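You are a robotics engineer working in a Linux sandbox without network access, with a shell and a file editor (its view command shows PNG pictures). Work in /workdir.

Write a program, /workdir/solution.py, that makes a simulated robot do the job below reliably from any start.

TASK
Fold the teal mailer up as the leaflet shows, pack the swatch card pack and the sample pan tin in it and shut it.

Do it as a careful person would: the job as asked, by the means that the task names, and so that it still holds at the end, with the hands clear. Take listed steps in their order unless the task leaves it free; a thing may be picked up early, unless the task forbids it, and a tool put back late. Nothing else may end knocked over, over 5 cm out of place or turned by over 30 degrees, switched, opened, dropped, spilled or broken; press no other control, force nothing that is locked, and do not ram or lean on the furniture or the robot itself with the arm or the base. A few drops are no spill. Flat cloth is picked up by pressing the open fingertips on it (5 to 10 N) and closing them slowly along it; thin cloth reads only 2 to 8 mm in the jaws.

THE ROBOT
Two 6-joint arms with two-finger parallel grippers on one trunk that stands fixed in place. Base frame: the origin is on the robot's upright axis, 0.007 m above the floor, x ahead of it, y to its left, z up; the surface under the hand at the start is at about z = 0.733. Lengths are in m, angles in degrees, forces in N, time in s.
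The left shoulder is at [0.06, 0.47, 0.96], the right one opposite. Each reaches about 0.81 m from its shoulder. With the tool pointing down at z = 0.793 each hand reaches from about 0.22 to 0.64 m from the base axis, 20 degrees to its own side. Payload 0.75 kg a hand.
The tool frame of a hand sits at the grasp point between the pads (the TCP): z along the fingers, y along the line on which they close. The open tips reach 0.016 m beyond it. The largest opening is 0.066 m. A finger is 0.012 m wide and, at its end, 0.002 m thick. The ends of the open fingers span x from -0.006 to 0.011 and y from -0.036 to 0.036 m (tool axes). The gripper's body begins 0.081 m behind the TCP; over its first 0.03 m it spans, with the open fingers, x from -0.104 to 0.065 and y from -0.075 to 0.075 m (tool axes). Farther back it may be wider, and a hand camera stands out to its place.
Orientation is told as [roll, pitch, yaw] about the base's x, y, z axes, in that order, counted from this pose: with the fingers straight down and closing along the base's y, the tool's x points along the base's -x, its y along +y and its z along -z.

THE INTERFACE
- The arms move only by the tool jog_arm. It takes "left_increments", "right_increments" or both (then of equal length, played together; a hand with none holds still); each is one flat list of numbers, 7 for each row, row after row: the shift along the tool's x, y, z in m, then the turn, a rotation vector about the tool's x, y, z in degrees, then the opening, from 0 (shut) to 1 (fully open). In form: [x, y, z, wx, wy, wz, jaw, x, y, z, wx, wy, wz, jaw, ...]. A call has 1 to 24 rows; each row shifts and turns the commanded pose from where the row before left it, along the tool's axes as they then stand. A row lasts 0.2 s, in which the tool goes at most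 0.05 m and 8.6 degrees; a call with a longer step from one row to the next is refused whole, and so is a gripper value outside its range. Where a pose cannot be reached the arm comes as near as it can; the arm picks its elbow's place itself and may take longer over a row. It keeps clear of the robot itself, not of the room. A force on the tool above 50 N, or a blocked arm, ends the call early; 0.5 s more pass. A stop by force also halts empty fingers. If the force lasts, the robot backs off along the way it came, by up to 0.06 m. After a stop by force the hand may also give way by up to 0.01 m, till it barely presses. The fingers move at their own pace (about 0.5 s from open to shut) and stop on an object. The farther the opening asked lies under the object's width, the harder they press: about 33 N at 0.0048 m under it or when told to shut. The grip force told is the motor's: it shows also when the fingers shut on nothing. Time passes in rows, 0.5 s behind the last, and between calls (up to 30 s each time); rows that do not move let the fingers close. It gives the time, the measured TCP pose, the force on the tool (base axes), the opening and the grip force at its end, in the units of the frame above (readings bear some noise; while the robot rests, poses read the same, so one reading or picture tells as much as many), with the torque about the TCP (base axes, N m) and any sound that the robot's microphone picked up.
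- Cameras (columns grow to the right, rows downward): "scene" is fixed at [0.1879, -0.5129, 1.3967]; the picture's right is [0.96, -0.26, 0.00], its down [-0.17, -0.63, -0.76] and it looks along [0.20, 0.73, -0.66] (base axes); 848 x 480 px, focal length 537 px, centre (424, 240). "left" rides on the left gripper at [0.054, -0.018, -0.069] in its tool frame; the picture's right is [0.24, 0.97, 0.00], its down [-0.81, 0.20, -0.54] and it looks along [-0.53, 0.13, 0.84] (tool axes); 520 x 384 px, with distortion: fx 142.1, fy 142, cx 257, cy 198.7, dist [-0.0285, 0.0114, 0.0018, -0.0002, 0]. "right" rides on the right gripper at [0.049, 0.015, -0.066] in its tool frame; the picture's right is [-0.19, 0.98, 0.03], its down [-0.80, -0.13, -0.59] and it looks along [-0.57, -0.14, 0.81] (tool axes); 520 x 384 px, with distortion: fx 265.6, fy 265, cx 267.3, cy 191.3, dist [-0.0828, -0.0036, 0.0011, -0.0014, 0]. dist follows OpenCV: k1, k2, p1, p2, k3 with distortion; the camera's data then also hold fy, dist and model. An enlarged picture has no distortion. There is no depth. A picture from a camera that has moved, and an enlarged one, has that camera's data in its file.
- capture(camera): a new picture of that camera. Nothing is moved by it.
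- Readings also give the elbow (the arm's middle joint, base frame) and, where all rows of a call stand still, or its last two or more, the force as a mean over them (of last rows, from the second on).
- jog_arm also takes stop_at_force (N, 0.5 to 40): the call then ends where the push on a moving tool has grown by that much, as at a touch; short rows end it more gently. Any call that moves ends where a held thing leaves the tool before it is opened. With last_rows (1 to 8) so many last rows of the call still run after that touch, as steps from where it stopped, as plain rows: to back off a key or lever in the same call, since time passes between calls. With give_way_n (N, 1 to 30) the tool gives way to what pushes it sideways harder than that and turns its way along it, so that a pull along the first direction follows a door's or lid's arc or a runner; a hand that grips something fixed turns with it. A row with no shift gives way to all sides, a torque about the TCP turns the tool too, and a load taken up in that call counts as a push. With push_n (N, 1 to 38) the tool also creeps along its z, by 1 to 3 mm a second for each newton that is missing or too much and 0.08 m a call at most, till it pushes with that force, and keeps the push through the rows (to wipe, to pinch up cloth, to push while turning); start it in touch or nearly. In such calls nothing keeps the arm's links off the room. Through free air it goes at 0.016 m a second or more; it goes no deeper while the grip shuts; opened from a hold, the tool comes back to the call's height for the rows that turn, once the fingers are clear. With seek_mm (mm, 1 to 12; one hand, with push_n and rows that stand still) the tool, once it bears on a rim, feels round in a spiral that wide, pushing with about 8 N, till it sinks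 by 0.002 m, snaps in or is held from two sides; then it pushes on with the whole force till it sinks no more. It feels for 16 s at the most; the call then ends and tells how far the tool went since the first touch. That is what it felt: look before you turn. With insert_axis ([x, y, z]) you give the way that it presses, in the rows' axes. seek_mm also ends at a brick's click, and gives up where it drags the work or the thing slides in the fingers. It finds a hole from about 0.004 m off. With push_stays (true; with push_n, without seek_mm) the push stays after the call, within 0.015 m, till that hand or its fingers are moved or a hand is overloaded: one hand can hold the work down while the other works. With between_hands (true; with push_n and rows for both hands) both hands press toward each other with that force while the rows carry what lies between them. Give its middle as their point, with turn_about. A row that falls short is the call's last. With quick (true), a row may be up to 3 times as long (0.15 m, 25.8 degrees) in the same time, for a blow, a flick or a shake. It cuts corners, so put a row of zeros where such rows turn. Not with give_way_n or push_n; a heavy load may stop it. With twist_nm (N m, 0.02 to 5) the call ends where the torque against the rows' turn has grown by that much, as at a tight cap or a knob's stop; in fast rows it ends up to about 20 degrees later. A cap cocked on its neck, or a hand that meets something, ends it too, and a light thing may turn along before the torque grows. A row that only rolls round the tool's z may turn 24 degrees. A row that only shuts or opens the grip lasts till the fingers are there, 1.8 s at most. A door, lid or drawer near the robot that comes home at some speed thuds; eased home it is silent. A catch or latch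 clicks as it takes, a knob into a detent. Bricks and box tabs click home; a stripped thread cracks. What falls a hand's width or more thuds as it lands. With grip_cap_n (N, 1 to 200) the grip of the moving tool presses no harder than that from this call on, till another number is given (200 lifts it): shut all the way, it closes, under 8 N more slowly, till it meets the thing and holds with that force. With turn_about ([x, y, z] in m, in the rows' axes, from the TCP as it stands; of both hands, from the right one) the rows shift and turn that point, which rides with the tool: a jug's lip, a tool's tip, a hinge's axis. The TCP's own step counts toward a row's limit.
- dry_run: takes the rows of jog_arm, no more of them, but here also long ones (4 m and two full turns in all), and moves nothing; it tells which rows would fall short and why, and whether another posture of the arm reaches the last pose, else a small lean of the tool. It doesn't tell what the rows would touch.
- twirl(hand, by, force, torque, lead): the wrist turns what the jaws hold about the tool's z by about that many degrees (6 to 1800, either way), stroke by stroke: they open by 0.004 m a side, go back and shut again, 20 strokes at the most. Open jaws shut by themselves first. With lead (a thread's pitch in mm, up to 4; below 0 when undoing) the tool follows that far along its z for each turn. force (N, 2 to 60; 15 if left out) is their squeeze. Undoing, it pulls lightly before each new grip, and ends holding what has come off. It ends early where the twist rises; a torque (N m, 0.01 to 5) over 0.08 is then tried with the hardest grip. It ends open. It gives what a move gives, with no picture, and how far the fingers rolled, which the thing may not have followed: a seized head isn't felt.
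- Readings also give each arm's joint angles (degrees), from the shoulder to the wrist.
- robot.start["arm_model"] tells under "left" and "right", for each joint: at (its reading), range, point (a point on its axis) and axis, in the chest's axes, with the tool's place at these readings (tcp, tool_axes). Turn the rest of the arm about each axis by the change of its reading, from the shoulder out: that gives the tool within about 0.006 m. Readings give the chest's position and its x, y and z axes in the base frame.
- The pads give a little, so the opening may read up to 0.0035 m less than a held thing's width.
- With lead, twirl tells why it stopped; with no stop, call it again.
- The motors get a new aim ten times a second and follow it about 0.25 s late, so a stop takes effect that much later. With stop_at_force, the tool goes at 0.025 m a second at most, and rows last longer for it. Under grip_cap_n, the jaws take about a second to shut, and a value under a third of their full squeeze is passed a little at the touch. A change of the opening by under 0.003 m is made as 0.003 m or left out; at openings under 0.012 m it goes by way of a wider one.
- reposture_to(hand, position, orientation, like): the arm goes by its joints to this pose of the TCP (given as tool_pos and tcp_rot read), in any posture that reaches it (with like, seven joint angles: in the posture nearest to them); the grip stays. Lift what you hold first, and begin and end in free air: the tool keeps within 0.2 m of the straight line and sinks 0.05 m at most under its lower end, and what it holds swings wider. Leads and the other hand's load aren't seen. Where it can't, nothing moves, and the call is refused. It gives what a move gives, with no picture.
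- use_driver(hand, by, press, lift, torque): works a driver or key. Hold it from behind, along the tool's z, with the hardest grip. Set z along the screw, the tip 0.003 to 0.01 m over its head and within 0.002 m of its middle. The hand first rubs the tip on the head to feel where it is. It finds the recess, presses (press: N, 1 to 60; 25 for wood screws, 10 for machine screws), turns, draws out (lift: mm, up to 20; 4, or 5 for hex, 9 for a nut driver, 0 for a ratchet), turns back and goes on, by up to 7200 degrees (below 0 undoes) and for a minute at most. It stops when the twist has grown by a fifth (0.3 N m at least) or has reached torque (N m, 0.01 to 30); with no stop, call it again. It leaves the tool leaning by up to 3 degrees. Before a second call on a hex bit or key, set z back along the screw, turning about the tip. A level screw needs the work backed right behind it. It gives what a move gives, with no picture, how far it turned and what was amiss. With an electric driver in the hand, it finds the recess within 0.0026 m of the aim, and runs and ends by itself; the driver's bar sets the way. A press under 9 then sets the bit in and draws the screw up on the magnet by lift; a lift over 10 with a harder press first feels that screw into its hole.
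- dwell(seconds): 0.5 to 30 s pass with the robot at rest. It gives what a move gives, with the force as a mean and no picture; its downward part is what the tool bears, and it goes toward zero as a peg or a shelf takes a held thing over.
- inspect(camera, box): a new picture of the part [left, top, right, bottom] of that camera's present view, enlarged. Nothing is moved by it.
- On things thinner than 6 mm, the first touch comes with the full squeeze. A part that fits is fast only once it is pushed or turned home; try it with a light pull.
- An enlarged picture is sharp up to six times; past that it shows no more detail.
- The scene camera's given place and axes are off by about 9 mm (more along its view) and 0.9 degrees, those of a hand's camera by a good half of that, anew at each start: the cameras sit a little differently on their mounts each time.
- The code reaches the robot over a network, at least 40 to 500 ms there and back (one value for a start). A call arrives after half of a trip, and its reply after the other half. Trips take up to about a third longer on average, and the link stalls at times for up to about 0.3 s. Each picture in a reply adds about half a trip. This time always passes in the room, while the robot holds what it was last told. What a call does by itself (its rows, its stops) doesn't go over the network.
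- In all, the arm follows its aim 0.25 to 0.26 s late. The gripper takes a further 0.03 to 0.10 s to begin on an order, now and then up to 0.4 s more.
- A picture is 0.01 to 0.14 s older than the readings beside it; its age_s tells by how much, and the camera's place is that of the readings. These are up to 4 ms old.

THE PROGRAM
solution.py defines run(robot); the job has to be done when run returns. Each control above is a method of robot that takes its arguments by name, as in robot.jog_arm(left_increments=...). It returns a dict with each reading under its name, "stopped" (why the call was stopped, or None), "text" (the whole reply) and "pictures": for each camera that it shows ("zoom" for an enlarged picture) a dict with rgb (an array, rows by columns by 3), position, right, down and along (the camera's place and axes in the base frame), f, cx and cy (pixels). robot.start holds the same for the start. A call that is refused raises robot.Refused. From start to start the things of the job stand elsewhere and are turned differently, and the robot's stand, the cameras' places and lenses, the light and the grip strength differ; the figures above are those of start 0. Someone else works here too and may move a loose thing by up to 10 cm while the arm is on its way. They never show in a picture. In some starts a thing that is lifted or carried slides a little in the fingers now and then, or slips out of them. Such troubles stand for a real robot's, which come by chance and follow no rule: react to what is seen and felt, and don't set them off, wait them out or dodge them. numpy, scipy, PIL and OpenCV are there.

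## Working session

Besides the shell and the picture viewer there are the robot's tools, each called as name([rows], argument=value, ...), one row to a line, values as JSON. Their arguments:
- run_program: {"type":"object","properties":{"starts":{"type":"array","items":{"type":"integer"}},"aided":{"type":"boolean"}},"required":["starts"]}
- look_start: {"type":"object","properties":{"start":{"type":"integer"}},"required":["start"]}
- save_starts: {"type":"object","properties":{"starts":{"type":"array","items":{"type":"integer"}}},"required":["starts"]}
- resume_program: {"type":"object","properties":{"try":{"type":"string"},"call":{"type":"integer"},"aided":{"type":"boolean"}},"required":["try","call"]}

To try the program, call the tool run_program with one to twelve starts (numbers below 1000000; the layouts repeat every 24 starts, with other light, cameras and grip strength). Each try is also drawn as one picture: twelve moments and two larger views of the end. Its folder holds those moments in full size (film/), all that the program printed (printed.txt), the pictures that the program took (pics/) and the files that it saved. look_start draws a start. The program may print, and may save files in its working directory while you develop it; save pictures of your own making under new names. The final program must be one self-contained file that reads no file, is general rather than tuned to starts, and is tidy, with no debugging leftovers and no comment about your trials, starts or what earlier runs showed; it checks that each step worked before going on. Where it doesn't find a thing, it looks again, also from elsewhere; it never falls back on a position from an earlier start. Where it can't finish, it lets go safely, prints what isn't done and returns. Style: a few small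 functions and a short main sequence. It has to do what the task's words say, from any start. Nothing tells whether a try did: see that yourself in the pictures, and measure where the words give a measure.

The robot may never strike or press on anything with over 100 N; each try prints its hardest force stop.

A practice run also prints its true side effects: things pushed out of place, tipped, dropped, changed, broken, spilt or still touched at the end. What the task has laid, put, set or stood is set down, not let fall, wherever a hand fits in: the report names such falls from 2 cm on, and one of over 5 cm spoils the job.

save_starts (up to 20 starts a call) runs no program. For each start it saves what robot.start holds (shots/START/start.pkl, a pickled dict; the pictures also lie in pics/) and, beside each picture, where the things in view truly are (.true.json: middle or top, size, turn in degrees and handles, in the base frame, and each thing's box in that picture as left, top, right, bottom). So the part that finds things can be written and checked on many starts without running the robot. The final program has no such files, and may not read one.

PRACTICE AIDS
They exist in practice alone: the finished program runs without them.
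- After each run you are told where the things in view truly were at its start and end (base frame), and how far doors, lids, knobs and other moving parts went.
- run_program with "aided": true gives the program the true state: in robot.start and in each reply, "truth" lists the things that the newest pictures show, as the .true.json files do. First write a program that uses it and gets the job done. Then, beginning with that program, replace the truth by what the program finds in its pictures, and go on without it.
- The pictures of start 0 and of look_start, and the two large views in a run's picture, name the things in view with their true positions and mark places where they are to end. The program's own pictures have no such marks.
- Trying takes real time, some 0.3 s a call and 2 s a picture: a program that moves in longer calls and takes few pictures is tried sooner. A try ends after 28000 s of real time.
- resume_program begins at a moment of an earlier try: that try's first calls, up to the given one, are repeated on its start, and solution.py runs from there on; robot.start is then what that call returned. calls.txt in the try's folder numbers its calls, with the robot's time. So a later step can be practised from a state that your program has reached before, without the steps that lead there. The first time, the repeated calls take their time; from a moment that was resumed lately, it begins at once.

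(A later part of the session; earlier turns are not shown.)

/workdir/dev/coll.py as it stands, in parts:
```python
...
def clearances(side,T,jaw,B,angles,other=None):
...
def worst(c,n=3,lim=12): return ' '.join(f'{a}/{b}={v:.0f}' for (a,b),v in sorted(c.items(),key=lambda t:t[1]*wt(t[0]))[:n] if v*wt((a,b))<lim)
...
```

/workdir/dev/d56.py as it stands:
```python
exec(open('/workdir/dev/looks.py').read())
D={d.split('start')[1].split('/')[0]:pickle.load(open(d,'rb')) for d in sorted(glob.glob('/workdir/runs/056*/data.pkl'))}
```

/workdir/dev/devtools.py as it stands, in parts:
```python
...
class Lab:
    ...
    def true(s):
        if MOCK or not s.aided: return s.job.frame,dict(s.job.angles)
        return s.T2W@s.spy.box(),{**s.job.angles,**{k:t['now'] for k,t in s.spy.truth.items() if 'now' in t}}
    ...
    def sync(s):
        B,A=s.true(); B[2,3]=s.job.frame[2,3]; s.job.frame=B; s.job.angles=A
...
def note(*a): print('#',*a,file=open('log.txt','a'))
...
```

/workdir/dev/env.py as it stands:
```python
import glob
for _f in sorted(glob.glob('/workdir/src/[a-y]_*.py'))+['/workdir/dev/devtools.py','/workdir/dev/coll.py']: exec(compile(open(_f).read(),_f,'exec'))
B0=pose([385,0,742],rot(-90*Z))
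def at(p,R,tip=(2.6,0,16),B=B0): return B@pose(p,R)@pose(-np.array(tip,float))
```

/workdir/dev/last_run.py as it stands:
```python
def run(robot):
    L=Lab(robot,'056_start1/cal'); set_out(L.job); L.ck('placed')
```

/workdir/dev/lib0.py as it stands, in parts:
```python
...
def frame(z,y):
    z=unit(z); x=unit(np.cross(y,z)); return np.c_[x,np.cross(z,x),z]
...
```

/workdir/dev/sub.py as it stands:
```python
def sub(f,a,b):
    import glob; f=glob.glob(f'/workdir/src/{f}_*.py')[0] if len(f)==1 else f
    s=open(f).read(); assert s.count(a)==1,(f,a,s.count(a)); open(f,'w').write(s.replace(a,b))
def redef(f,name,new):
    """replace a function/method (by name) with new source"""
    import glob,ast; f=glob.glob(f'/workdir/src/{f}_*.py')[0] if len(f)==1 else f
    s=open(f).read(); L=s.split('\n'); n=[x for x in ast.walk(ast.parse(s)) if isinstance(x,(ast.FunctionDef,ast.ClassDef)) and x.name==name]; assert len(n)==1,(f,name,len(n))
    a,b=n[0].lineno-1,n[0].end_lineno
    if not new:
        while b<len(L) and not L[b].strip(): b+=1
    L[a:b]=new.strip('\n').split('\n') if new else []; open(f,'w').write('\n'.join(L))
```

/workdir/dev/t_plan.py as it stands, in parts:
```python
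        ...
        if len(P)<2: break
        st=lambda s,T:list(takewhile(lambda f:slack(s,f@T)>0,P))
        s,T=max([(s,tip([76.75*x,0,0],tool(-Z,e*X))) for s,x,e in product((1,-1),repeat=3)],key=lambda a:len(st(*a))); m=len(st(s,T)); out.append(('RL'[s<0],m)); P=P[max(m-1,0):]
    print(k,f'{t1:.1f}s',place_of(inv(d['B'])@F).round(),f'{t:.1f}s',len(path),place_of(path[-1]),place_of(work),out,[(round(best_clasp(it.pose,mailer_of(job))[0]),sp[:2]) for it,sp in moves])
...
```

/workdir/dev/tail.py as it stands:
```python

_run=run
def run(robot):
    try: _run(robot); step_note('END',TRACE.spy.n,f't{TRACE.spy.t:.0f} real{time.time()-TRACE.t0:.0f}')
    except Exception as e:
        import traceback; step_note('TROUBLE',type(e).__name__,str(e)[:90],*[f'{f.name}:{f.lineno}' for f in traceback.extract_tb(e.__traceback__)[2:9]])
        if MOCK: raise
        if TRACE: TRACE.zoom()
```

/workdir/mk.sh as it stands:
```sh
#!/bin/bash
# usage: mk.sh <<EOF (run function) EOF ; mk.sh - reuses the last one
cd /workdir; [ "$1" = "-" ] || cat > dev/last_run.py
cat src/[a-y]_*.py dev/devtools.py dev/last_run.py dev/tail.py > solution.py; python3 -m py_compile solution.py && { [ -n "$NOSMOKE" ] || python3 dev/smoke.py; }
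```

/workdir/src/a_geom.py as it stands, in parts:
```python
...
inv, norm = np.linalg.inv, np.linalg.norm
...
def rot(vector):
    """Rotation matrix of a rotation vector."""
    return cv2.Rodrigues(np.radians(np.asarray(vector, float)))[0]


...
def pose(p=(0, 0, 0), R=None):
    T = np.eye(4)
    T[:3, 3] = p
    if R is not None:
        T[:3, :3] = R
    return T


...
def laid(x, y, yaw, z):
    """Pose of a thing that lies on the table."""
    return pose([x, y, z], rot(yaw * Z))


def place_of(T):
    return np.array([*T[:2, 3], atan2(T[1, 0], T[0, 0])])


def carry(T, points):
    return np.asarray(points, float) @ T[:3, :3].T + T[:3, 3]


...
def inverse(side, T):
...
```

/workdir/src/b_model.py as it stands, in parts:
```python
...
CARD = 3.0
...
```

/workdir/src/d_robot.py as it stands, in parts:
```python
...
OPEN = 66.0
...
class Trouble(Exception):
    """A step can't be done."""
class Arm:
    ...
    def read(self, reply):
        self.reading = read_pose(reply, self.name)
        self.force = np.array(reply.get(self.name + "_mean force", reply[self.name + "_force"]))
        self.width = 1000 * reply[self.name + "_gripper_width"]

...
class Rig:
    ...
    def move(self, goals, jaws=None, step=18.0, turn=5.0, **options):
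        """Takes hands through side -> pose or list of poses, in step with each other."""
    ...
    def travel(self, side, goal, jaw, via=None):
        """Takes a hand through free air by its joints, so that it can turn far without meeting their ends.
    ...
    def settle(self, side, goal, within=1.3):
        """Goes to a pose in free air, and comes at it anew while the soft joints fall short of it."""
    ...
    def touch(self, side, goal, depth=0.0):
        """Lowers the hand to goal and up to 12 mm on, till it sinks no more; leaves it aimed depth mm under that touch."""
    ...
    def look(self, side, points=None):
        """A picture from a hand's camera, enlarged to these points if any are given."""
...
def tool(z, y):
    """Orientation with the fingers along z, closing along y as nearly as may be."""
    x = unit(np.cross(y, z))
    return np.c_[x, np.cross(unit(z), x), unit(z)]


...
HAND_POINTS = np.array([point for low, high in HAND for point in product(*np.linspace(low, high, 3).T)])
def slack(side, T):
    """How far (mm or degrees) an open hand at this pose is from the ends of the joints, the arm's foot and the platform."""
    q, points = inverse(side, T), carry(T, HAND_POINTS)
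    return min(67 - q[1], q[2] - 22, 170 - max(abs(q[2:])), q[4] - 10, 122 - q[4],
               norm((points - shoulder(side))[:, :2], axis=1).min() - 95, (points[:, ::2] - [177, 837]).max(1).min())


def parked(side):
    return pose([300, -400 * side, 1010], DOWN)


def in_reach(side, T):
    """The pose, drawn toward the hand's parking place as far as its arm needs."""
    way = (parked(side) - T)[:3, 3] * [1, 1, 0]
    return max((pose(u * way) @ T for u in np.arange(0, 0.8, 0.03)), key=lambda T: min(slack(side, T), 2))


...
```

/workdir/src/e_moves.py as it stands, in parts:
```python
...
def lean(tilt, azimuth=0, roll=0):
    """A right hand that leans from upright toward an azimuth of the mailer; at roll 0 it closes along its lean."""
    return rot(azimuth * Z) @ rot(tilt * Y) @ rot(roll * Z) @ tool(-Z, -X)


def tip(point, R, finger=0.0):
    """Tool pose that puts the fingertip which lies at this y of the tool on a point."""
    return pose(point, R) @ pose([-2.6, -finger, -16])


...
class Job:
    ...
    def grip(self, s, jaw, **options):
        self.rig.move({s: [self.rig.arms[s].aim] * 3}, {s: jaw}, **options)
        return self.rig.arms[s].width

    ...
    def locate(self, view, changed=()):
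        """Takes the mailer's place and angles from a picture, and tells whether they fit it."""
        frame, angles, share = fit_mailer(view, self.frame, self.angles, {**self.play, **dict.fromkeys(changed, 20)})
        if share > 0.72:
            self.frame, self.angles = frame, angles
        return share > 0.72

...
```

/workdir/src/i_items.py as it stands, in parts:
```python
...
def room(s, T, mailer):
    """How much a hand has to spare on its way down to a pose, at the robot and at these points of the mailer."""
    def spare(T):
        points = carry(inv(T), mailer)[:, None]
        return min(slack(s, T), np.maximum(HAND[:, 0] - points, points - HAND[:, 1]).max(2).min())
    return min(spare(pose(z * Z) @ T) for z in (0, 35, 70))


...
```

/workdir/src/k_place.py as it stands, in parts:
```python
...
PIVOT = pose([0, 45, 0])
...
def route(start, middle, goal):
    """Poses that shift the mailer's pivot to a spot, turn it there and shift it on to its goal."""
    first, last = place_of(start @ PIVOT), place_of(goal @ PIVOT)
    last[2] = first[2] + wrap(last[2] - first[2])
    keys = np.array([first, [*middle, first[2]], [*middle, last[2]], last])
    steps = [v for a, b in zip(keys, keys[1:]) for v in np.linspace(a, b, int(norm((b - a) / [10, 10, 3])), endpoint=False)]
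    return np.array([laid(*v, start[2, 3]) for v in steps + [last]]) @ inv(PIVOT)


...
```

resume_program(try="056_start1", call=30, aided=true)

```text
start 1: the program ran to its end; ended at 281 s after 139 calls; force stops 0; side effects: none; picture: runs/059_start1/film.png
truly, at the start (base frame, m): teal mailer middle [0.429, -0.034, 0.733], turned 112.0 degrees; swatch card pack middle [0.364, -0.287, 0.74], turned -146.0 degrees; teal mailer inside top [0.426, -0.036, 0.735], turned 112.0 degrees; sample pan tin middle [0.34, 0.25, 0.741], turned -175.0 degrees; teal mailer right inner wall middle [0.363, 0.129, 0.733], turned to -0.0 degrees (shut 90.0, open 0.0); teal mailer right wall top middle [0.375, 0.1, 0.733], turned to -0.0 degrees (shut 90.0, open 0.0); teal mailer right outer wall middle [0.387, 0.07, 0.733], turned to -0.0 degrees (shut 90.0, open 0.0); teal mailer right front ear middle [0.464, 0.09, 0.733], turned to -0.0 degrees (shut 90.0, open 0.0); teal mailer right back ear middle [0.318, 0.031, 0.733], turned to 0.0 degrees (shut 90.0, open 0.0); teal mailer front wall middle [0.504, -0.004, 0.733], turned to 0.0 degrees (shut 90.0, open 0.0); teal mailer left lid wing middle [0.316, -0.181, 0.733], turned to 0.0 degrees (shut 90.0, open 0.0); teal mailer right lid wing middle [0.246, -0.008, 0.733], turned to 0.0 degrees (shut 90.0, open 0.0); teal mailer back wall middle [0.354, -0.065, 0.733], turned to -0.0 degrees (shut 90.0, open 0.0); teal mailer lid middle [0.281, -0.094, 0.733], turned to -0.0 degrees (shut 90.0, open 0.0); teal mailer left back ear middle [0.394, -0.159, 0.733], turned to 0.0 degrees (shut 90.0, open 0.0); teal mailer tuck flap middle [0.212, -0.122, 0.733], turned to -0.0 degrees (shut 90.0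, open 0.0)
truly, at the end (base frame, m): teal mailer middle [0.389, 0.284, 0.747], turned -99.0 degrees; swatch card pack middle [0.3, -0.31, 0.74], turned -150.0 degrees; teal mailer inside top [0.393, 0.284, 0.748], turned -99.0 degrees; sample pan tin middle [0.354, 0.393, 0.741], turned 139.0 degrees; teal mailer left front ear middle [0.328, 0.398, 0.758], turned to 1.2 degrees (shut 90.0, open 0.0); teal mailer front wall middle [0.31, 0.297, 0.753], turned to 0.4 degrees (shut 90.0, open 0.0); teal mailer left outer wall middle [0.407, 0.395, 0.753], turned to 0.5 degrees (shut 90.0, open 0.0); teal mailer left wall top middle [0.413, 0.427, 0.755], turned to 0.5 degrees (shut 90.0, open 0.0); teal mailer left inner wall middle [0.418, 0.458, 0.757], turned to 0.7 degrees (shut 90.0, open 0.0); teal mailer left back ear middle [0.484, 0.372, 0.747], turned to 0.0 degrees (shut 90.0, open 0.0); teal mailer right front ear middle [0.294, 0.196, 0.748], turned to 0.5 degrees (shut 90.0, open 0.0); teal mailer back wall middle [0.468, 0.271, 0.742], turned to 0.9 degrees (shut 90.0, open 0.0); teal mailer right outer wall middle [0.371, 0.173, 0.742], turned to 0.7 degrees (shut 90.0, open 0.0); teal mailer left lid wing middle [0.562, 0.35, 0.743], turned to 0.0 degrees (shut 90.0, open 0.0); teal mailer right wall top middle [0.365, 0.141, 0.741], turned to 1.2 degrees (shut 90.0, open 0.0); teal mailer right back ear middle [0.45, 0.171, 0.738], turned to 0.9 degrees (shut 90.0, open 0.0)
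truly, parts that move: teal mailer right inner wall turns from 90 (shut) to 0 (open) degrees: -0 at the start, -0 to 1.3 on the way, 1.3 at the end; teal mailer right wall top turns from 90 (shut) to 0 (open) degrees: -0 at the start, -0 to 1.2 on the way, 1.2 at the end; teal mailer right outer wall turns from 90 (shut) to 0 (open) degrees: -0 at the start, -0 to 0.7 on the way, 0.7 at the end; teal mailer right front ear turns from 90 (shut) to 0 (open) degrees: -0 at the start, -0 to 0.5 on the way, 0.5 at the end; teal mailer right back ear turns from 90 (shut) to 0 (open) degrees: 0 at the start, 0 to 0.9 on the way, 0.9 at the end; teal mailer front wall turns from 90 (shut) to 0 (open) degrees: 0 at the start, 0 to 0.4 on the way, 0.4 at the end; teal mailer left lid wing turns from 90 (shut) to 0 (open) degrees: 0 at the start, 0 to 0 on the way, 0 at the end; teal mailer right lid wing turns from 90 (shut) to 0 (open) degrees: 0 at the start, 0 to 1.4 on the way, 1.4 at the end
```

```bash
cd /workdir && ./lg | cut -c1-140
```

```text
31 [look_for_items] R(-290 257 265) e(0 0 -1) F(-1 -6 2) w66 box(0 0 0 y0 t0) 
32 L(451 -43 265) e(-1 0 2) F(-1 0 -4) w66 box(0 0 0 y0 t0) 
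34 R(-146 160 284) e(1 2 0) F(-3 6 -2) w66 L(280 -12 284) e(-2 1 -3) F(6 2 -2) w66 box(0 0 0 y0 t0) 
37 R(-144 166 284) e(0 -1 -2) F(-2 8 -4) w66 L(283 -6 284) e(-2 -1 -2) F(7 4 -4) w66 box(0 0 0 y0 t0) 
40 R(-141 172 287) e(0 0 -3) F(-1 9 -4) w66 L(285 -1 287) e(-3 -2 -2) F(7 5 -4) w66 box(0 0 0 y0 t0) 
43 R(-290 257 265) e(1 -1 -1) F(0 -7 2) w66 L(451 -43 265) e(-2 -1 1) F(-4 -4 1) w66 box(0 0 0 y0 t0) 
# 43 set_out round [427 -36 112] err [-1 0 0] [360 -287 -56]87 [340 250 -85]86
44 [pick] R(-208 158 75) e(0 -1 -2) F(-1 7 2) w66 box(1 0 0 y0 t0) 
45 R(-208 158 40) e(1 1 -1) F(-1 -3 3) w66 box(1 0 0 y0 t0) 
46 R(-208 158 40) e(0 1 -2) F(-1 -3 1) w66 box(1 0 0 y0 t0) 
47 R(-208 158 40) e(-2 -1 0) F(0 -3 3) w66 box(1 0 0 y0 t0) 
48 R(-208 158 40) e(-1 1 0) F(1 -4 2) w66 box(1 0 0 y0 t0) 
50 R(-210 159 5) e(0 1 0) F(-2 7 3) w66 box(1 0 0 y0 t0) 
51 R(-210 159 5) e(-1 0 -1) F(-1 7 3) w50 box(1 0 0 y0 t0) 
52 R(-210 159 5) e(-1 0 -1) F(-1 6 2) w50 box(1 0 0 y0 t0) 
53 R(-210 159 47) e(-1 1 0) F(-1 -2 -5) w50 box(1 0 0 y0 t0) 
54 [move_aside] R(-207 227 47) e(0 0 0) F(1 -7 -5) w50 box(1 0 0 y0 t0) 
55 [set_down] R(-207 227 4) e(1 0 0) F(0 4 8) w50 box(1 0 0 y0 t0) 
56 R(-207 227 4) e(1 0 0) F(0 2 2) w59 box(1 0 0 y0 t0) 
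57 R(-207 227 65) e(1 -2 1) F(1 0 -6) w59 box(1 0 0 y0 t0) 
58 [look_for_items] R(-289 257 265) e(-2 -2 1) F(0 -2 -4) w66 box(1 0 0 y0 t0) 
59 L(452 -43 265) e(0 -1 1) F(-4 -5 3) w66 box(1 0 0 y0 t0) 
61 R(-145 160 284) e(2 0 -1) F(-3 6 -2) w66 L(281 -13 284) e(0 -1 -2) F(6 2 -2) w66 box(1 0 0 y0 t0) 
64 R(-143 166 284) e(1 -1 0) F(-2 8 -4) w66 L(284 -7 284) e(-1 -1 -3) F(6 4 -4) w66 box(1 0 0 y0 t0) 
67 R(-140 171 287) e(1 -1 -2) F(-2 9 -3) w66 L(286 -1 287) e(-1 -2 -3) F(7 5 -4) w66 box(1 0 0 y0 t0) 
70 R(-289 257 265) e(2 -1 0) F(1 -7 3) w66 L(452 -43 265) e(-2 -1 1) F(-4 -4 3) w66 box(1 0 0 y0 t0) 
# 70 set_out round [430 -34 113] err [0 -3 1] [297 -309 -60]87 [340 250 -85]86
71 [pick] L(297 -26 75) e(-1 0 -2) F(6 4 2) w66 box(0 3 0 y-1 t0) 
72 L(297 -26 40) e(1 3 -2) F(-1 -1 4) w66 box(0 3 0 y-1 t0) 
73 L(297 -26 40) e(0 0 0) F(-2 -2 3) w66 box(0 3 0 y-1 t0) 
75 L(297 -26 5) e(0 -1 0) F(2 1 3) w66 box(0 3 0 y-1 t0) 
76 L(297 -26 5) e(-1 -2 -1) F(2 2 2) w43 box(0 3 0 y-1 t0) 
77 L(297 -26 5) e(-1 -2 -1) F(3 2 2) w43 box(0 3 0 y-1 t0) 
78 L(297 -26 47) e(0 -1 0) F(-1 0 -5) w43 box(0 3 0 y-1 t0) 
79 [move_aside] L(424 -94 47) e(1 0 0) F(-5 -5 -3) w43 box(0 3 0 y-1 t0) 
80 [set_down] L(424 -94 4) e(1 0 0) F(2 3 6) w43 box(0 3 0 y-1 t0) 
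81 L(424 -94 4) e(1 0 0) F(-1 -1 0) w52 box(0 3 0 y-1 t0) 
82 L(424 -94 65) e(-2 -2 -1) F(1 1 -5) w52 box(0 3 0 y-1 t0) 
83 [look_for_items] R(-285 265 265) e(1 -1 0) F(0 -7 2) w66 box(0 3 0 y-1 t0) 
84 L(451 -48 265) e(-1 -1 1) F(-4 -5 1) w66 box(0 3 0 y-1 t0) 
86 R(-143 166 284) e(2 1 -2) F(-3 6 -2) w66 L(280 -14 284) e(-2 0 -1) F(6 1 -2) w66 box(0 3 0 y-1 t0) 
89 R(-140 172 284) e(0 0 -1) F(-2 7 -4) w66 L(283 -8 284) e(-1 0 -2) F(7 4 -4) w66 box(0 3 0 y-1 t0) 
92 R(-138 177 287) e(0 -1 -2) F(-1 9 -4) w66 L(285 -3 287) e(-1 -1 -2) F(7 5 -4) w66 box(0 3 0 y-1 t0) 
95 R(-285 265 265) e(0 0 1) F(0 -7 2) w66 L(451 -48 265) e(-1 0 3) F(-3 -4 3) w66 box(0 3 0 y-1 t0) 
# 95 set_out round [427 -35 112] err [0 0 0] [297 -309 -61]89 [351 398 -135]84
98 [drag] L(77 0 120) e(2 1 -2) F(12 3 0) w66 box(0 0 0 y0 t0) 
# 99 drag L q93
100 L(77 0 14) e(2 1 -1) F(-3 0 2) w0 box(0 -1 0 y0 t0) 
101 L(77 0 7) e(4 2 -4) F(5 2 3) w0 box(0 -1 0 y0 t0) 
102 L(77 0 7) e(0 -1 1) F(-3 -2 2) w0 box(0 -1 0 y0 t0) 
103 L(77 0 7) e(0 -1 0) F(0 0 3) w0 box(0 -1 0 y0 t0) 
104 L(77 0 7) e(-2 0 0) F(-2 -1 2) w0 box(0 -1 0 y0 t0) 
105 L(77 0 7) e(0 -1 0) F(-3 -2 2) w0 box(0 -1 0 y0 t0) 
106 L(77 0 -2) e(0 0 2) F(17 4 9) w0 box(0 -1 0 y0 t0) 
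107 L(77 0 -2) e(1 0 3) F(7 2 0) w0 box(1 -1 0 y0 t0) 
108 L(77 0 -2) e(1 0 3) F(7 2 0) w0 box(1 -1 0 y0 t0) 
112 L(23 116 -1) e(-1 -2 2) F(14 1 4) w1 box(46 41 0 y109 t0) 
113 L(77 0 -1) e(-1 2 2) F(-3 -8 7) w1 box(-1 3 0 y0 t0) 
114 L(77 0 59) e(0 1 -2) F(-1 -3 -4) w1 box(0 1 56 y1 t0) 
115 [look_for_items] R(314 249 265) e(1 1 0) F(-6 3 2) w66 box(0 1 57 y1 t0) 
117 L(-216 -352 265) e(0 -2 0) F(-3 5 2) w1 box(-263 -414 261 y50 t1) 
119 R(174 145 284) e(-1 -2 0) F(6 1 -2) w66 L(-130 -200 284) e(1 1 -2) F(0 -6 -3) w1 box(-178 -260 279 y50 t20) 
122 R(179 140 284) e(-1 0 -1) F(8 0 -4) w66 L(-125 -205 284) e(0 2 -2) F(1 -7 -4) w1 box(-174 -263 280 y50 t3) 
125 R(183 137 287) e(-2 0 -2) F(9 -2 -3) w66 L(-121 -209 287) e(-1 2 -2) F(2 -6 -3) w1 box(-170 -267 282 y50 t26) 
128 R(314 249 265) e(1 1 -1) F(-7 3 2) w66 L(-216 -352 265) e(0 1 0) F(-3 5 2) w1 box(-264 -411 260 y50 t1) 
# 128 set_out round [240 415 -108] err [61 -55 -19] [297 -309 -60]87
129 R(759 301 265) e(1 1 -1) F(-4 6 3) w66 box(-76 33 260 y19 t1) 
130 L(-3 59 265) e(0 1 -1) F(0 5 1) w1 box(-76 33 260 y19 t1) 
132 R(653 305 284) e(-2 -1 -2) F(5 -3 -3) w66 L(81 123 284) e(1 1 -2) F(-2 -5 -2) w1 box(9 98 278 y19 t20) 
#  !! 135 heard: thud
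135 R(655 299 284) e(-2 0 -1) F(5 -5 -4) w66 L(83 117 284) e(2 1 -2) F(-1 -6 -4) w66 box(81 179 14 y9 t5) Rinn=1 Rwin=1 heard: thud
138 R(657 293 287) e(-2 0 0) F(5 -6 -3) w66 L(85 112 287) e(1 2 -1) F(-1 -8 -4) w66 box(81 179 14 y9 t5) 
141 R(759 301 265) e(0 1 1) F(-4 5 2) w66 L(-3 59 265) e(1 2 1) F(0 6 2) w66 box(81 179 14 y9 t5) 
# 141 set_out round [390 296 -101] err [-13 2 -2] [297 -310 -60]88
142 R(701 37 265) e(1 0 0) F(-4 6 3) w66 box(13 -1 14 y2 t5) 
143 L(-85 -110 265) e(1 0 0) F(1 6 3) w66 box(13 -1 14 y2 t5) 
145 R(468 29 284) e(-2 0 -2) F(7 -3 -3) w66 L(134 -33 284) e(1 0 -2) F(-5 -5 -3) w66 box(13 -1 14 y2 t5) 
148 R(469 23 284) e(-2 0 -2) F(7 -5 -4) w66 L(135 -39 284) e(1 1 -2) F(-5 -7 -4) w66 box(13 -1 14 y2 t5) 
151 R(471 18 287) e(-2 0 -1) F(7 -7 -4) w66 L(136 -45 287) e(0 1 -3) F(-4 -9 -4) w66 box(13 -1 14 y2 t5) 
154 R(701 37 265) e(-4 1 2) F(-3 6 3) w66 L(-85 -110 265) e(2 0 1) F(0 6 3) w66 box(13 -1 14 y2 t5) 
# 154 set_out round [392 291 -101] err [-8 4 -2] [296 -309 -60]88
155 R(696 34 265) e(-2 1 2) F(-4 6 3) w66 box(8 -4 14 y2 t5) 
156 L(-90 -113 265) e(1 0 0) F(1 6 3) w66 box(8 -4 14 y2 t5) 
158 R(670 65 284) e(0 -1 -2) F(-3 6 3) w66 L(-77 -75 284) e(0 0 0) F(1 6 3) w66 box(8 -4 14 y2 t5) 
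161 R(671 59 284) e(0 0 -2) F(2 -6 -4) w66 L(-76 -81 284) e(1 1 -3) F(0 -6 -4) w66 box(8 -4 14 y2 t5) 
164 R(672 53 287) e(-1 0 -2) F(3 -7 -3) w66 L(-75 -87 287) e(0 1 -3) F(0 -7 -4) w66 box(8 -4 14 y2 t5) 
167 R(696 34 265) e(-1 0 -1) F(-2 6 3) w66 L(-90 -113 265) e(0 1 1) F(0 5 3) w66 box(8 -4 14 y2 t5) 
# 167 set_out round [392 286 -100] err [-3 5 -1] [297 -311 -60]87
# TROUBLE Trouble one of the things to pack wasn't found set_out:1362 look_for_items:1260
```

View /workdir/runs/059_start1/film.png

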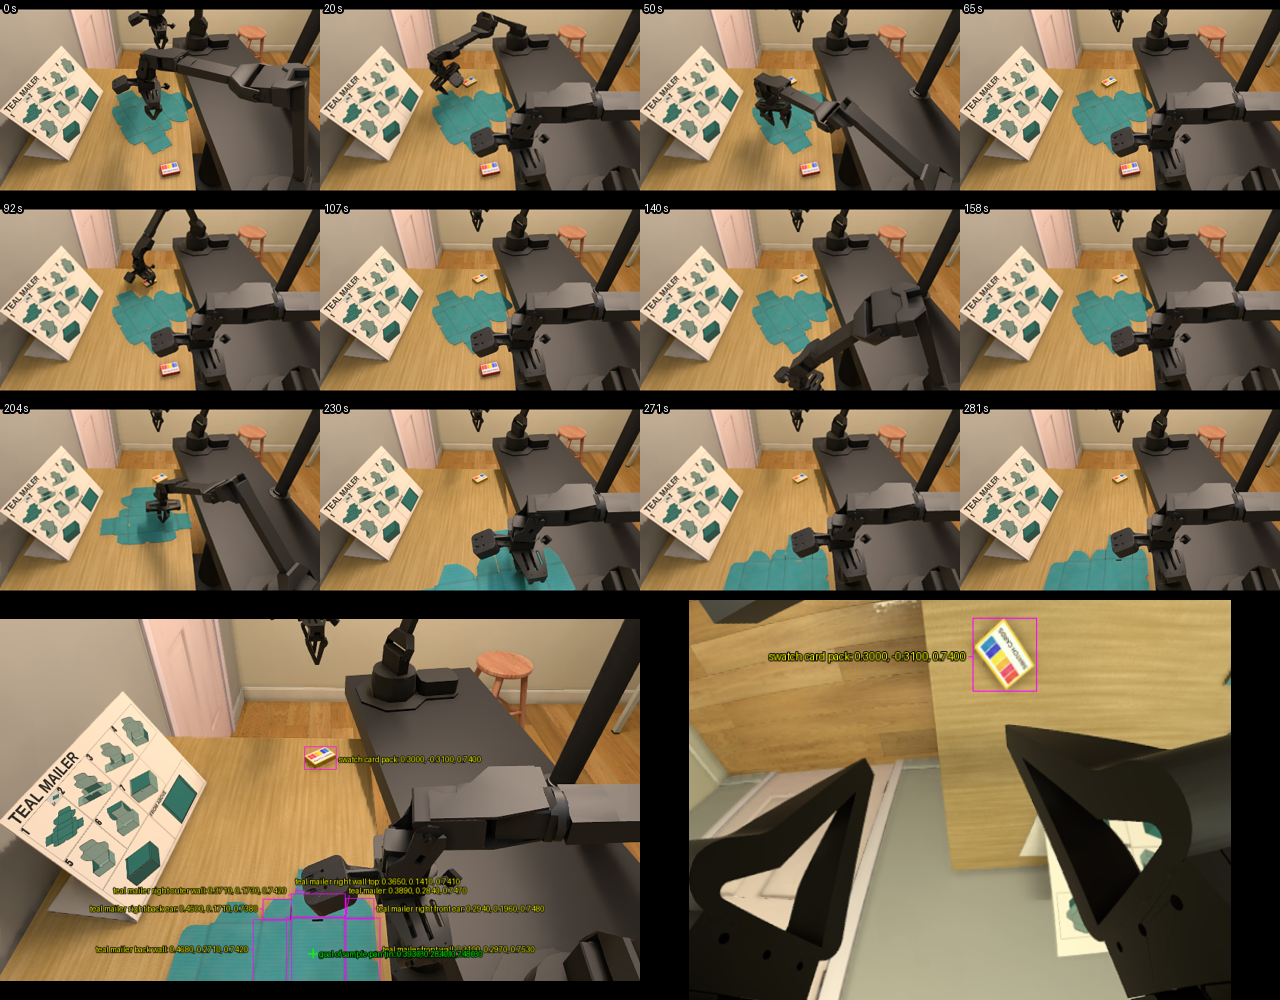

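```bash
cd /workdir && cat runs/058_start0/printed.txt | tail -18 | cut -c1-150; NOSMOKE=1 ./mk.sh <<'E'
def run(robot):
    L=Lab(robot,'058_start0/slot'); rig=L.rig; job=L.job; s=-1; arm=rig.arms[s]
    T=inv(job.frame)@arm.aim; x0=np.sign(T[0,3])*77.2; R=T[:3,:3]
    def at(z,r=(0,0,0),dx=0): return job.frame@tip([x0+dx,0,z],rot(r)@R)
    def up(): return (L.true()[0]-job.frame)[2,3]
    def enter(z):
        L.sync()
        for dx in(0,1.5,-1.5,3,-3):
            rig.move({s:at(14,dx=dx)},{s:0}); rig.settle(s,at(7,dx=dx),.9); rig.move({s:[at(z,dx=dx)]*2},step=2); job.grip(s,14)
            if job.grip(s,14)<4: break
        F=job.frame
        for a in(8,0):
            job.frame=F@laid(0,0,a,0); rig.move({s:at(z+1)},step=6,turn=3)
    ways={'plain':lambda:[], 'yaw':lambda:[at(0,(0,0,6)),at(0,(0,0,-6)),at(0)],
      'along':lambda:[at(2,(28,0,0)),at(3,(-28,0,0)),at(4)], 'across':lambda:[at(0,(0,15,0)),at(1,(0,-15,0)),at(2)]}
    for name,z in (('plain',-2),('yaw',-2),('along',-2),('across',-2),('plain',0),('along',-2),('across',-2)):
        note(name,z)
        job.grip(s,0); w=job.grip(s,0); rig.move({s:ways[name]()+[at(10)]},step=3,turn=4); h=up(); job.grip(s,14); free=job.grip(s,14)>6
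        print(name,z,'w',round(w,1),'up',round(h,1),'free',free,place_of(inv(job.frame)@L.true()[0]))
        if free: enter(z)
        else: rig.move({s:at(-1)},step=3)
E
```

```text
-3 [-3.1 -0.1  6.9] [-3.8  0.3  4.2] [-7.8 10.8 17. ]
-2 [-1.6 -0.1  6.9] [-1.2 -0.7  3.6] [-3.2  5.7 15.5]
-1.3 [-1.   0.3  7.4] [-0.6 -0.7  1.1] [-1.5  7.5 14.2]
-0.6 [-0.8 -0.2  6.4] [ 0.  -0.9  1.2] [-3.6  8.3 15.7]
0 [-0.1 -0.4  6.7] [ 0.7 -1.2  1.3] [-2.8  6.7 13.2]
0.6 [ 0.5 -0.3  7.5] [ 1.  -1.1  1. ] [-3.   6.7 10.8]
1.3 [1.1 0.1 6.3] [ 1.7 -0.4  1.3] [-2.6  6.2  9.9]
2 [2.2 0.5 6.8] [ 2.4 -0.5  4.2] [-6.1 10.4 21.8]
3 [3.2 0.1 6.4] [ 3.5 -0.2  4.3] [-5.1  8.6 17.4]
in 0 [-0.1  0.7  1.3] 0.0 [-0.5  1.1  1.5]
CHECKPOINT slot call 79 t 140.9
err [ 0.1 -2.  -1. ] -0.0 [0.3 1.5 1.5] 0.0
err [ 3.5  2.3 -1. ] 0.0 [0.  1.7 1.6] 0.0
err [ 1.1 -2.3 -1. ] 1.0 [0.8 1.1 2. ] 1.0
err [-0.9  0.  -1. ] 0.0 [0.7 0.1 2.4] 1.0
```

resume_program(try="058_start0", call=79, aided=true)

```text
start 0: the program ran to its end; ended at 189 s after 17 calls; force stops 1, the hardest at 50 N; side effects: none; picture: runs/060_start0/film.png
truly, at the start (base frame, m): teal mailer middle [0.358, 0.144, 0.734], turned -172.0 degrees; swatch card pack middle [0.449, -0.189, 0.741], turned 79.0 degrees; teal mailer inside top [0.359, 0.14, 0.736], turned -172.0 degrees; sample pan tin middle [0.442, 0.357, 0.742], turned 47.0 degrees; teal mailer right lid wing middle [0.287, -0.027, 0.734], turned to 0.0 degrees (shut 90.0, open 0.0); teal mailer left front ear middle [0.449, 0.236, 0.734], turned to -0.0 degrees (shut 90.0, open 0.0); teal mailer right back ear middle [0.267, 0.052, 0.734], turned to 0.0 degrees (shut 90.0, open 0.0); teal mailer front wall middle [0.348, 0.223, 0.734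], turned to 0.0 degrees (shut 90.0, open 0.0); teal mailer lid middle [0.38, -0.014, 0.734], turned to -0.0 degrees (shut 90.0, open 0.0); teal mailer back wall middle [0.369, 0.064, 0.734], turned to -0.0 degrees (shut 90.0, open 0.0); teal mailer tuck flap middle [0.39, -0.089, 0.734], turned to -0.0 degrees (shut 90.0, open 0.0); teal mailer right outer wall middle [0.247, 0.129, 0.734], turned to -0.0 degrees (shut 90.0, open 0.0); teal mailer right wall top middle [0.215, 0.124, 0.734], turned to -0.0 degrees (shut 90.0, open 0.0); teal mailer right front ear middle [0.246, 0.208, 0.734], turned to -0.0 degrees (shut 90.0, open 0.0); teal mailer right inner wall middle [0.184, 0.12, 0.734], turned to -0.0 degrees (shut 90.0, open 0.0); teal mailer left lid wing middle [0.472, -0.002, 0.734], turned to 0.0 degrees (shut 90.0, open 0.0)
truly, at the end (base frame, m): teal mailer middle [0.357, 0.14, 0.734], turned -174.0 degrees; swatch card pack middle [0.449, -0.189, 0.741], turned 79.0 degrees; teal mailer inside top [0.357, 0.136, 0.736], turned -174.0 degrees; sample pan tin middle [0.442, 0.357, 0.742], turned 47.0 degrees; teal mailer right outer wall middle [0.245, 0.129, 0.734], turned to 0.4 degrees (shut 90.0, open 0.0); teal mailer right wall top middle [0.213, 0.126, 0.735], turned to -0.0 degrees (shut 90.0, open 0.0); teal mailer right front ear middle [0.247, 0.209, 0.735], turned to 0.3 degrees (shut 90.0, open 0.0); teal mailer right back ear middle [0.263, 0.051, 0.734], turned to 0.0 degrees (shut 90.0, open 0.0); teal mailer right inner wall middle [0.181, 0.122, 0.735], turned to -0.0 degrees (shut 90.0, open 0.0); teal mailer front wall middle [0.349, 0.22, 0.735], turned to 0.8 degrees (shut 90.0, open 0.0); teal mailer back wall middle [0.365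, 0.06, 0.734], turned to -0.0 degrees (shut 90.0, open 0.0); teal mailer right lid wing middle [0.28, -0.028, 0.734], turned to 0.0 degrees (shut 90.0, open 0.0); teal mailer lid middle [0.373, -0.018, 0.734], turned to 0.0 degrees (shut 90.0, open 0.0); teal mailer left outer wall middle [0.469, 0.152, 0.734], turned to 0.3 degrees (shut 90.0, open 0.0); teal mailer left front ear middle [0.451, 0.229, 0.735], turned to 0.3 degrees (shut 90.0, open 0.0); teal mailer left back ear middle [0.467, 0.072, 0.734], turned to 0.2 degrees (shut 90.0, open 0.0)
truly, parts that move: teal mailer right lid wing turns from 90 (shut) to 0 (open) degrees: 0 at the start, 0 to 0 on the way, 0 at the end; teal mailer left front ear turns from 90 (shut) to 0 (open) degrees: -0 at the start, -0 to 0.3 on the way, 0.3 at the end; teal mailer right back ear turns from 90 (shut) to 0 (open) degrees: 0 at the start, 0 to 0 on the way, 0 at the end; teal mailer front wall turns from 90 (shut) to 0 (open) degrees: 0 at the start, 0 to 0.8 on the way, 0.8 at the end; teal mailer lid turns from 90 (shut) to 0 (open) degrees: -0 at the start, -0 to -0 on the way, 0 at the end; teal mailer back wall turns from 90 (shut) to 0 (open) degrees: -0 at the start, -0 to 0.1 on the way, -0 at the end; teal mailer tuck flap turns from 90 (shut) to 0 (open) degrees: -0 at the start, -0 to -0 on the way, -0 at the end; teal mailer right outer wall turns from 90 (shut) to 0 (open) degrees: -0 at the start, -0 to 0.4 on the way, 0.4 at the end
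plain -2 w 0.0 up 8.0 free False [-1.8  1.3  1. ]
yaw -2 w 0.3 up 7.0 free False [-1.8  1.3 -0. ]
```

```bash
cd /workdir && ./lg | cut -c1-250; ls runs/058_start0/pics; tail -5 runs/060_start0/calls.txt
```

```text
# plain -2
80 [run] L(77 0 -2) e(-1 1 3) F(5 -10 14) w0 box(-1 0 0 y0 t0) 
81 L(77 0 -2) e(-1 1 3) F(5 -10 14) w0 box(-1 0 0 y0 t0) 
82 L(77 0 10) e(-2 3 0) F(-2 5 -6) w0 box(-2 1 8 y0 t0) 
83 L(77 0 10) e(-2 3 0) F(-2 6 -6) w0 box(-2 1 8 y1 t0) 
84 L(77 0 10) e(-2 3 0) F(-3 6 -6) w0 box(-2 1 8 y1 t0) 
85 L(77 0 -1) e(-2 3 2) F(3 -5 8) w0 box(-2 1 0 y1 t0) 
# yaw -2
86 L(77 0 -1) e(-2 3 3) F(3 -5 12) w0 box(-2 1 0 y1 t0) 
87 L(77 0 -1) e(-2 3 3) F(3 -6 13) w0 box(-2 1 0 y1 t0) 
88 L(77 0 10) e(-2 3 0) F(-3 6 -6) w0 box(-2 0 7 y1 t1) 
89 L(77 0 10) e(-2 3 0) F(-3 7 -6) w1 box(-2 1 6 y0 t2) 
90 L(77 0 10) e(-2 3 0) F(-3 7 -6) w1 box(-2 1 6 y0 t2) 
91 L(77 0 -1) e(-2 3 3) F(1 -5 8) w1 box(-2 2 0 y0 t0) 
# along -2
92 L(77 0 -1) e(-2 3 3) F(2 -4 9) w1 box(-2 2 0 y0 t0) 
93 L(77 0 -1) e(-2 3 3) F(2 -4 10) w1 box(-2 2 0 y0 t0) 
#  !! 94 stops so far: 1, the hardest at 50 N | stopped in row 11 (left hand): the force on the tool passed its limit at 50 N (the readings are from after the stop); the commanded
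94 L(75 4 7) e(0 0 0) F(0 -1 1) w0 box(1 4 0 y-2 t0) 
# TROUBLE Trouble stopped in row 11 (left hand): the force on the tool passed its limit at 50 N (the reading move:624 _traced:1566 _traced:1554 play:609
100_zoom.json
100_zoom.png
92 184.2 s jog_arm
93 185.4 s jog_arm
94 188.1 s jog_arm
95 188.3 s capture
96 188.6 s inspect
```

```bash
cd /workdir; cat > /tmp/e.py <<'E'
exec(open('/workdir/dev/sub.py').read())
redef('k','drag','''
def on_base(s, frame):
    """A hand that presses on the middle of the base from its own side."""
    return tip(carry(frame, CARD * Z), lean(48, -90 * s, 90))


def stroke(s, T, path):
    """As much of a path as a hand at T on the mailer can follow, to where the other hand can come to its help."""
    frames = list(takewhile(lambda frame: slack(s, frame @ T) > 0, path))
    while frames and room(-s, on_base(-s, frames[-1]), carry(frames[-1] @ T, HAND_POINTS)) < 4:
        frames.pop()
    return frames


def enter_slot(job, s, T):
    """Wedges the shut fingertips into a slot of the base, and tells whether they are in."""
    rig = job.rig
    rig.travel(s, in_reach(s, job.frame @ pose(120 * Z) @ T), OPEN, parked(s))
    for dx in (0.5, 2.5, -1.5, 4.5, -3.5) if job.locate(rig.look(s)) else ():
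        rig.move({s: job.frame @ pose([dx, 0, 14]) @ T}, {s: 0})
        rig.settle(s, job.frame @ pose([dx, 0, 7]) @ T)
        rig.move({s: [job.frame @ pose([dx, 0, -2]) @ T] * 2}, step=2)
        job.grip(s, 14)
        if job.grip(s, 14) < 4:
            return True
    rig.move({s: pose(60 * Z) @ rig.arms[s].aim})
    return False


def leave_slot(job, s):
    """Draws the fingertips out while the other hand holds the base down."""
    rig, T, wedged = job.rig, on_base(-s, job.frame), job.rig.arms[s].aim
    rig.travel(-s, pose(70 * Z) @ T, 0, parked(-s))
    for depth in (7, 10, 13):
        rig.touch(-s, T, depth)
        job.grip(s, 0)
        rig.move({s: pose(30 * Z) @ wedged}, step=3)
        if job.grip(s, 30) > 8:
            return rig.move({-s: pose(70 * Z) @ T, s: pose(100 * Z) @ wedged})
        rig.move({s: wedged}, step=4)
    raise Trouble("the fingertips are stuck in the mailer's slot")


def drag(job, path):
    """Slides the mailer along a path by one of the slots in its base, as far as one hand gets."""
    slots = [(s, tip([76.75 * x, 0, 0], tool(-Z, e * X))) for s, x, e in product((1, -1), repeat=3)]
    s, T = max(slots, key=lambda slot: len(stroke(*slot, path)) + slack(slot[0], job.frame @ slot[1]) / 100)
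    frames = stroke(s, T, path)
    if not frames:
        raise Trouble("the mailer lies out of reach")
    if enter_slot(job, s, T):
        job.rig.move({s: [frame @ T for frame in frames]}, step=6, turn=3)
        job.frame = frames[-1]
        leave_slot(job, s)
''')
sub('k',"int(norm((b - a) / [10, 10, 3])), endpoint=False)]","int(norm((b - a) / [10, 10, 3]) + 0.9), endpoint=False)]")
f='/workdir/dev/t_plan.py'
sub(f,"list(takewhile(lambda f:slack(s,f@T)>0,P))","stroke(s,T,P)")
sub(f,"out.append(('RL'[s<0],m));","out.append(('RL'[s<0],m,worst(clearances(-s,on_base(-s,P[m-1]),0,P[m-1],{},(P[m-1]@T,0)),2,25)));")
E
python3 /tmp/e.py; python3 dev/t_plan.py | cut -c25-220
python3 - <<'E'
exec(open('/workdir/dev/env.py').read())
for s in (1,-1):
    T=on_base(s,B0); print(s,inverse(s,T),carry(inv(B0)@T,[-100,0,-120]),worst(clearances(s,T,0,B0,{'back':45,('back ear',-1):30}),4,30))
E
```

```text
s 38 [345.  20. -90.] [385.  20. -90.] [('L', 38, 'cam/Rout=12 cam/table=18')] [(30, array([472., 360.]))]
s 60 [385. -15. -90.] [385. -15. -90.] [('L', 14, 'cam/back=10 cam/Lbe=10'), ('L', 1, 'cam/back=10 cam/Lbe=10'), ('L', 1, 'cam/back=10 cam/Lbe=10'), ('L', 1, 'cam/back=10 cam/Lbe=10'), ('L', 1, 'c
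5s 58 [385. -20. -90.] [385. -20. -90.] [('L', 12, 'cam/back=10 cam/Lout=10'), ('L', 1, 'cam/back=10 cam/Lout=10'), ('L', 1, 'cam/back=10 cam/Lout=10'), ('L', 1, 'cam/back=10 cam/Lout=10'), ('L', 
34 [385. -20. -90.] [385. -20. -90.] [('R', 0, 'cam/Lout=12 cam/table=18'), ('R', 0, 'cam/Lout=12 cam/table=18'), ('R', 0, 'cam/Lout=12 cam/table=18'), ('R', 0, 'cam/Lout=12 cam/table=18'), ('R', 
4s 14 [340. -15. -90.] [385. -15. -90.] [('R', 14, 'cam/Lout=12 cam/table=18')] [(33, array([ 472., -248.]))]
s 44 [385. -20. -90.] [385. -20. -90.] [('R', 44, 'cam/Lout=12 cam/table=18')] []
12 [385.  15. -90.] [385.  15. -90.] [('R', 12, 'cam/Lout=12 cam/table=18')] [(29, array([ 472., -224.])), (32, array([296., 352.]))]
s 43 [365.  20. -90.] [385.  20. -90.] [('L', 43, 'cam/Rout=12 cam/table=18')] [(25, array([ 472., -208.]))]
4s 14 [340. -15. -90.] [385. -15. -90.] [('R', 14, 'cam/Lout=12 cam/table=18')] [(33, array([ 472., -248.]))]
1 [  43.8   46.7   93.8   86.8   32.5 -121.2] [ 32.4   0.  170.2] rail/Rbe=10 rail/back=10 cam/Rout=12 rail/lid=16
-1 [  43.8   46.7   93.8   86.8   32.5 -121.2] [-32.4  -0.  170.2] cam/Lbe=7 rail/back=10 rail/Lbe=10 cam/Lout=12
```

```bash
cd /workdir && cat > /tmp/t.py <<'E'
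exec(open('/workdir/dev/env.py').read())
for mid in ((340,0),(400,0),(400,-60)):
  print(mid,'yaw -180..180 by 10')
  for s,x,e in product((1,-1),repeat=3):
    T=tip([76.75*x,0,0],tool(-Z,e*X)); out=''
    for yaw in range(-180,180,10):
        F=laid(*mid,yaw,735)@inv(PIVOT); H=on_base(-s,F)
        out+='.' if slack(s,F@T)<=0 else 'h' if min(slack(-s,pose(z*Z)@H) for z in(0,70))<4 else 'c' if room(-s,H,carry(F@T,HAND_POINTS))<4 else '#'
    print('RL'[s<0],f'{x:2d} {e:2d}',out)
E
python3 /tmp/t.py
```

```text
(340, 0) yaw -180..180 by 10
R  1  1 cc..cc########..ccccc.............cc
R  1 -1 cc.cc########cccccccc..............c
R -1  1 ..........ccccc..cccccc########cc...
R -1 -1 ..........cccccc.ccccccc########....
L  1  1 cc..ccccc.............cc########cccc
L  1 -1 cc.cccccc..............########ccccc
L -1  1 ccc..########cc..cccc.............cc
L -1 -1 cccccc########cc.ccc..............cc
(400, 0) yaw -180..180 by 10
R  1  1 cccccc#######..ccc..................
R  1 -1 ccccc########ccccc..................
R -1  1 ...........cccc..cccccc#######......
R -1 -1 ............cccccccccccc######......
L  1  1 cc..cccc.................#######cccc
L  1 -1 ccccccc..................######ccccc
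L -1  1 .ccc..#######cccccc.................
L -1 -1 .ccccc########ccccc.................
(400, -60) yaw -180..180 by 10
R  1  1 cccccc#######..cccccc...........cccc
R  1 -1 ccccc########cccccccc.............cc
R -1  1 ........cccccc..ccccccc########cc...
R -1 -1 ........cccccccccccccccc#######.....
L  1  1 cc..........................####cccc
L  1 -1 cccc........................###ccccc
L -1  1 .....########ccc....................
L -1 -1 ....cc########cc....................
```

```bash
cd /workdir && cat > /tmp/t.py <<'E'
exec(open('/workdir/dev/env.py').read())
for mid in ((340,0),(385,0),(385,-50)):
  print(mid,'yaw -180..180 by 10')
  for s,x,e in product((1,-1),(1,-1),(-1,)):
    T=tip([76.75*x,0,0],tool(-Z,e*X)); out=''
    for off in (0,25):
      for yaw in range(-180,180,10):
        F=laid(*mid,yaw,735)@inv(PIVOT); Hs=[tip(carry(F,[-off*x,0,3]),lean(50,-90*-s+a,90)) for a in range(-80,81,20)]
        out+='.' if slack(s,F@T)<=0 else 'c' if max(room(-s,H,carry(F@T,HAND_POINTS)) for H in Hs)<6 else '#'
      out+='  '
    print('RL'[s<0],f'{x:2d} {e:2d}',out)
E
python3 /tmp/t.py
```

```text
(340, 0) yaw -180..180 by 10
R  1 -1 cc.#########ccccccccc..............c  ##.#############ccccc..............#  
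R -1 -1 ..........cccccc.cccccc#########....  ..........cccccc.cc#############....  
L  1 -1 cc.cccccc..............#########cccc  cc.cccccc..............#############  
L -1 -1 ccccccc#########.ccc..............cc  ccc#############.###..............cc  
(385, 0) yaw -180..180 by 10
R  1 -1 cc##########c######................c  ################c##................c  
R -1 -1 ...........cccccccccccccc######.....  ...........cccccccccc##########.....  
L  1 -1 cccccccc................######cccccc  cccccccc................##########cc  
L -1 -1 ######c##########ccc................  ##c################c................  
(385, -50) yaw -180..180 by 10
R  1 -1 cccc########c#####cccc.............c  ################c#####.............c  
R -1 -1 ........ccccccccccccccccc######..#..  ........ccccccccccccc##########..#..  
L  1 -1 ccccc.....................######cccc  ccccc.....................##########  
L -1 -1 ...##############...................  ...##############...................  
```

```bash
cd /workdir && cat > /tmp/t.py <<'E'
exec(open('/workdir/dev/env.py').read())
for mid in ((340,0),(385,0),(385,-50),(410,-90)):
  print(mid,'yaw -180..180 by 10')
  for s,x,e in product((1,-1),(1,-1),(1,-1,)):
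    T=tip([76.75*x,0,0],tool(-Z,e*X)); out=''
    for off in (0,15):
      for yaw in range(-180,180,10):
        F=laid(*mid,yaw,735)@inv(PIVOT); H=tip(carry(F,[0,0,3])+off*s*Y,lean(50,-90*-s,90))
        out+='.' if slack(s,F@T)<=0 else 'h' if min(slack(-s,pose(z*Z)@H) for z in(0,70))<2 else str(int(np.clip(min(v for z in (0,35,70) for k,v in clearances(-s,pose(z*Z)@H,0,F,{},(F@T,0)).items() if k[1]=='other')/4,0,9)))
      out+='  '
    print('RL'[s<0],f'{x:2d} {e:2d}',out)
E
python3 /tmp/t.py
```

```text
(340, 0) yaw -180..180 by 10
R  1  1 00..0011221110..00000.............00  00..1234454433..11100.............00  
R  1 -1 00.000112211000000000..............0  11.123344544321100000..............0  
R -1  1 ..........00000..0000000112211000...  ..........00000..0111123344544321...  
R -1 -1 ..........000000.000000011221110....  ..........000000.000011234454433....  
L  1  1 00..00000.............00112211100000  10..00000.............12344544332111  
L  1 -1 00.000000..............0112211000000  00.000000..............3344544321100  
L -1  1 000..0112211000..0000.............00  111..3344544321..0000.............00  
L -1 -1 0000001122111000.000..............00  0001123445443321.110..............00  
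(385, 0) yaw -180..180 by 10
R  1  1 0000001122111..0000................0  0001123445443..1111................0  
R  1 -1 0000001122110000000................0  1111233445443211000................0  
R -1  1 ...........0000..00000001122110.....  ...........0000..01111233445443.....  
R -1 -1 ...........00000000000001122111.....  ...........00000000001123445443.....  
L  1  1 00..0000................112211100000  10..0000................344544332111  
L  1 -1 00000000................112211000000  00000000................344544321100  
L -1  1 0000..11221100000000................  1111..34454432110000................  
L -1 -1 00000011221110000000................  00011234454433211110................  
(385, -50) yaw -180..180 by 10
R  1  1 0000001122111..0000000..........0000  0001123445443..1111000..........0000  
R  1 -1 0000001122110000000000.............0  1111233445443211000000.............0  
R -1  1 ........0000000.00000000112211000...  ........0000000.00111123344544321...  
R -1 -1 ........00000000000000001122111..0..  ........00000000000001123445443..1..  
L  1  1 00..0......................211100000  10..0......................544332111  
L  1 -1 00000.....................2211000000  00000.....................4544321100  
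L -1  1 ..0..011221100000...................  ..1..334454432110...................  
L -1 -1 ...00011221110000...................  ...11234454433211...................  
(410, -90) yaw -180..180 by 10
R  1  1 000000112211..000hhhhhh.......000000  000112344544..21111hhhh.......000000  
R  1 -1 00000011221100000hhhhhh.......00..00  1111233445443211000hhhh.......00..00  
R -1  1 ......00000000..0hhhhhhhhhhh110000..  ......00000000..001hhhhhhh45443211..  
R -1 -1 ......00000000000hhhhhhhhhhh11..000.  ......0000000000000hhhhhhh4544..211.  
L  1  1 00............................100000  10............................332111  
L  1 -1 0.............................000000  0.............................321100  
L -1  1 ......1122110.......................  ......3445443.......................  
L -1 -1 ......1122111.......................  ......3445443.......................  
```

```bash
cd /workdir && NOSMOKE=1 ./mk.sh <<'E'
def run(robot):
    global on_base
    L=Lab(robot,'058_start0/slot'); rig=L.rig; job=L.job; s=-1; arm=rig.arms[s]
    T=inv(job.frame)@arm.aim; x=np.sign(T[0,3]); T=tip([76.75*x,0,0],T[:3,:3]); z=job.frame[2,3]
    for off,goal in((35,laid(360,40,-165,z)),(45,laid(360,50,-175,z)),(25,laid(360,40,-185,z))):
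        rig.move({s:goal@T},step=6,turn=3); job.frame=goal
        on_base=lambda h,F:tip(carry(F,[-off*x,0,3])-10*h*Y,lean(48,-90*h,90))
        note(off,worst(clearances(-s,on_base(-s,goal),0,goal,{},(goal@T,0)),3,30))
        rig.travel(-s, pose(70 * Z) @ on_base(-s,goal), 0, parked(-s)); rig.touch(-s,on_base(-s,goal),7); job.grip(s,0)
        for up in(2,4,6,8,11,15): rig.move({s:pose(up*Z)@goal@T,-s:rig.arms[-s].aim})
        if job.grip(s,30)<8: rig.move({s:goal@T},step=3); rig.move({-s:pose(70*Z)@on_base(-s,goal)}); rig.travel(-s,parked(-s),0); continue
        rig.move({-s:pose(70*Z)@on_base(-s,goal),s:pose(100*Z)@goal@T}); rig.travel(-s,parked(-s),0); rig.travel(s,parked(s),0)
        if off!=25: enter_slot(job,s,T)
E
```

```text
(no output)
```

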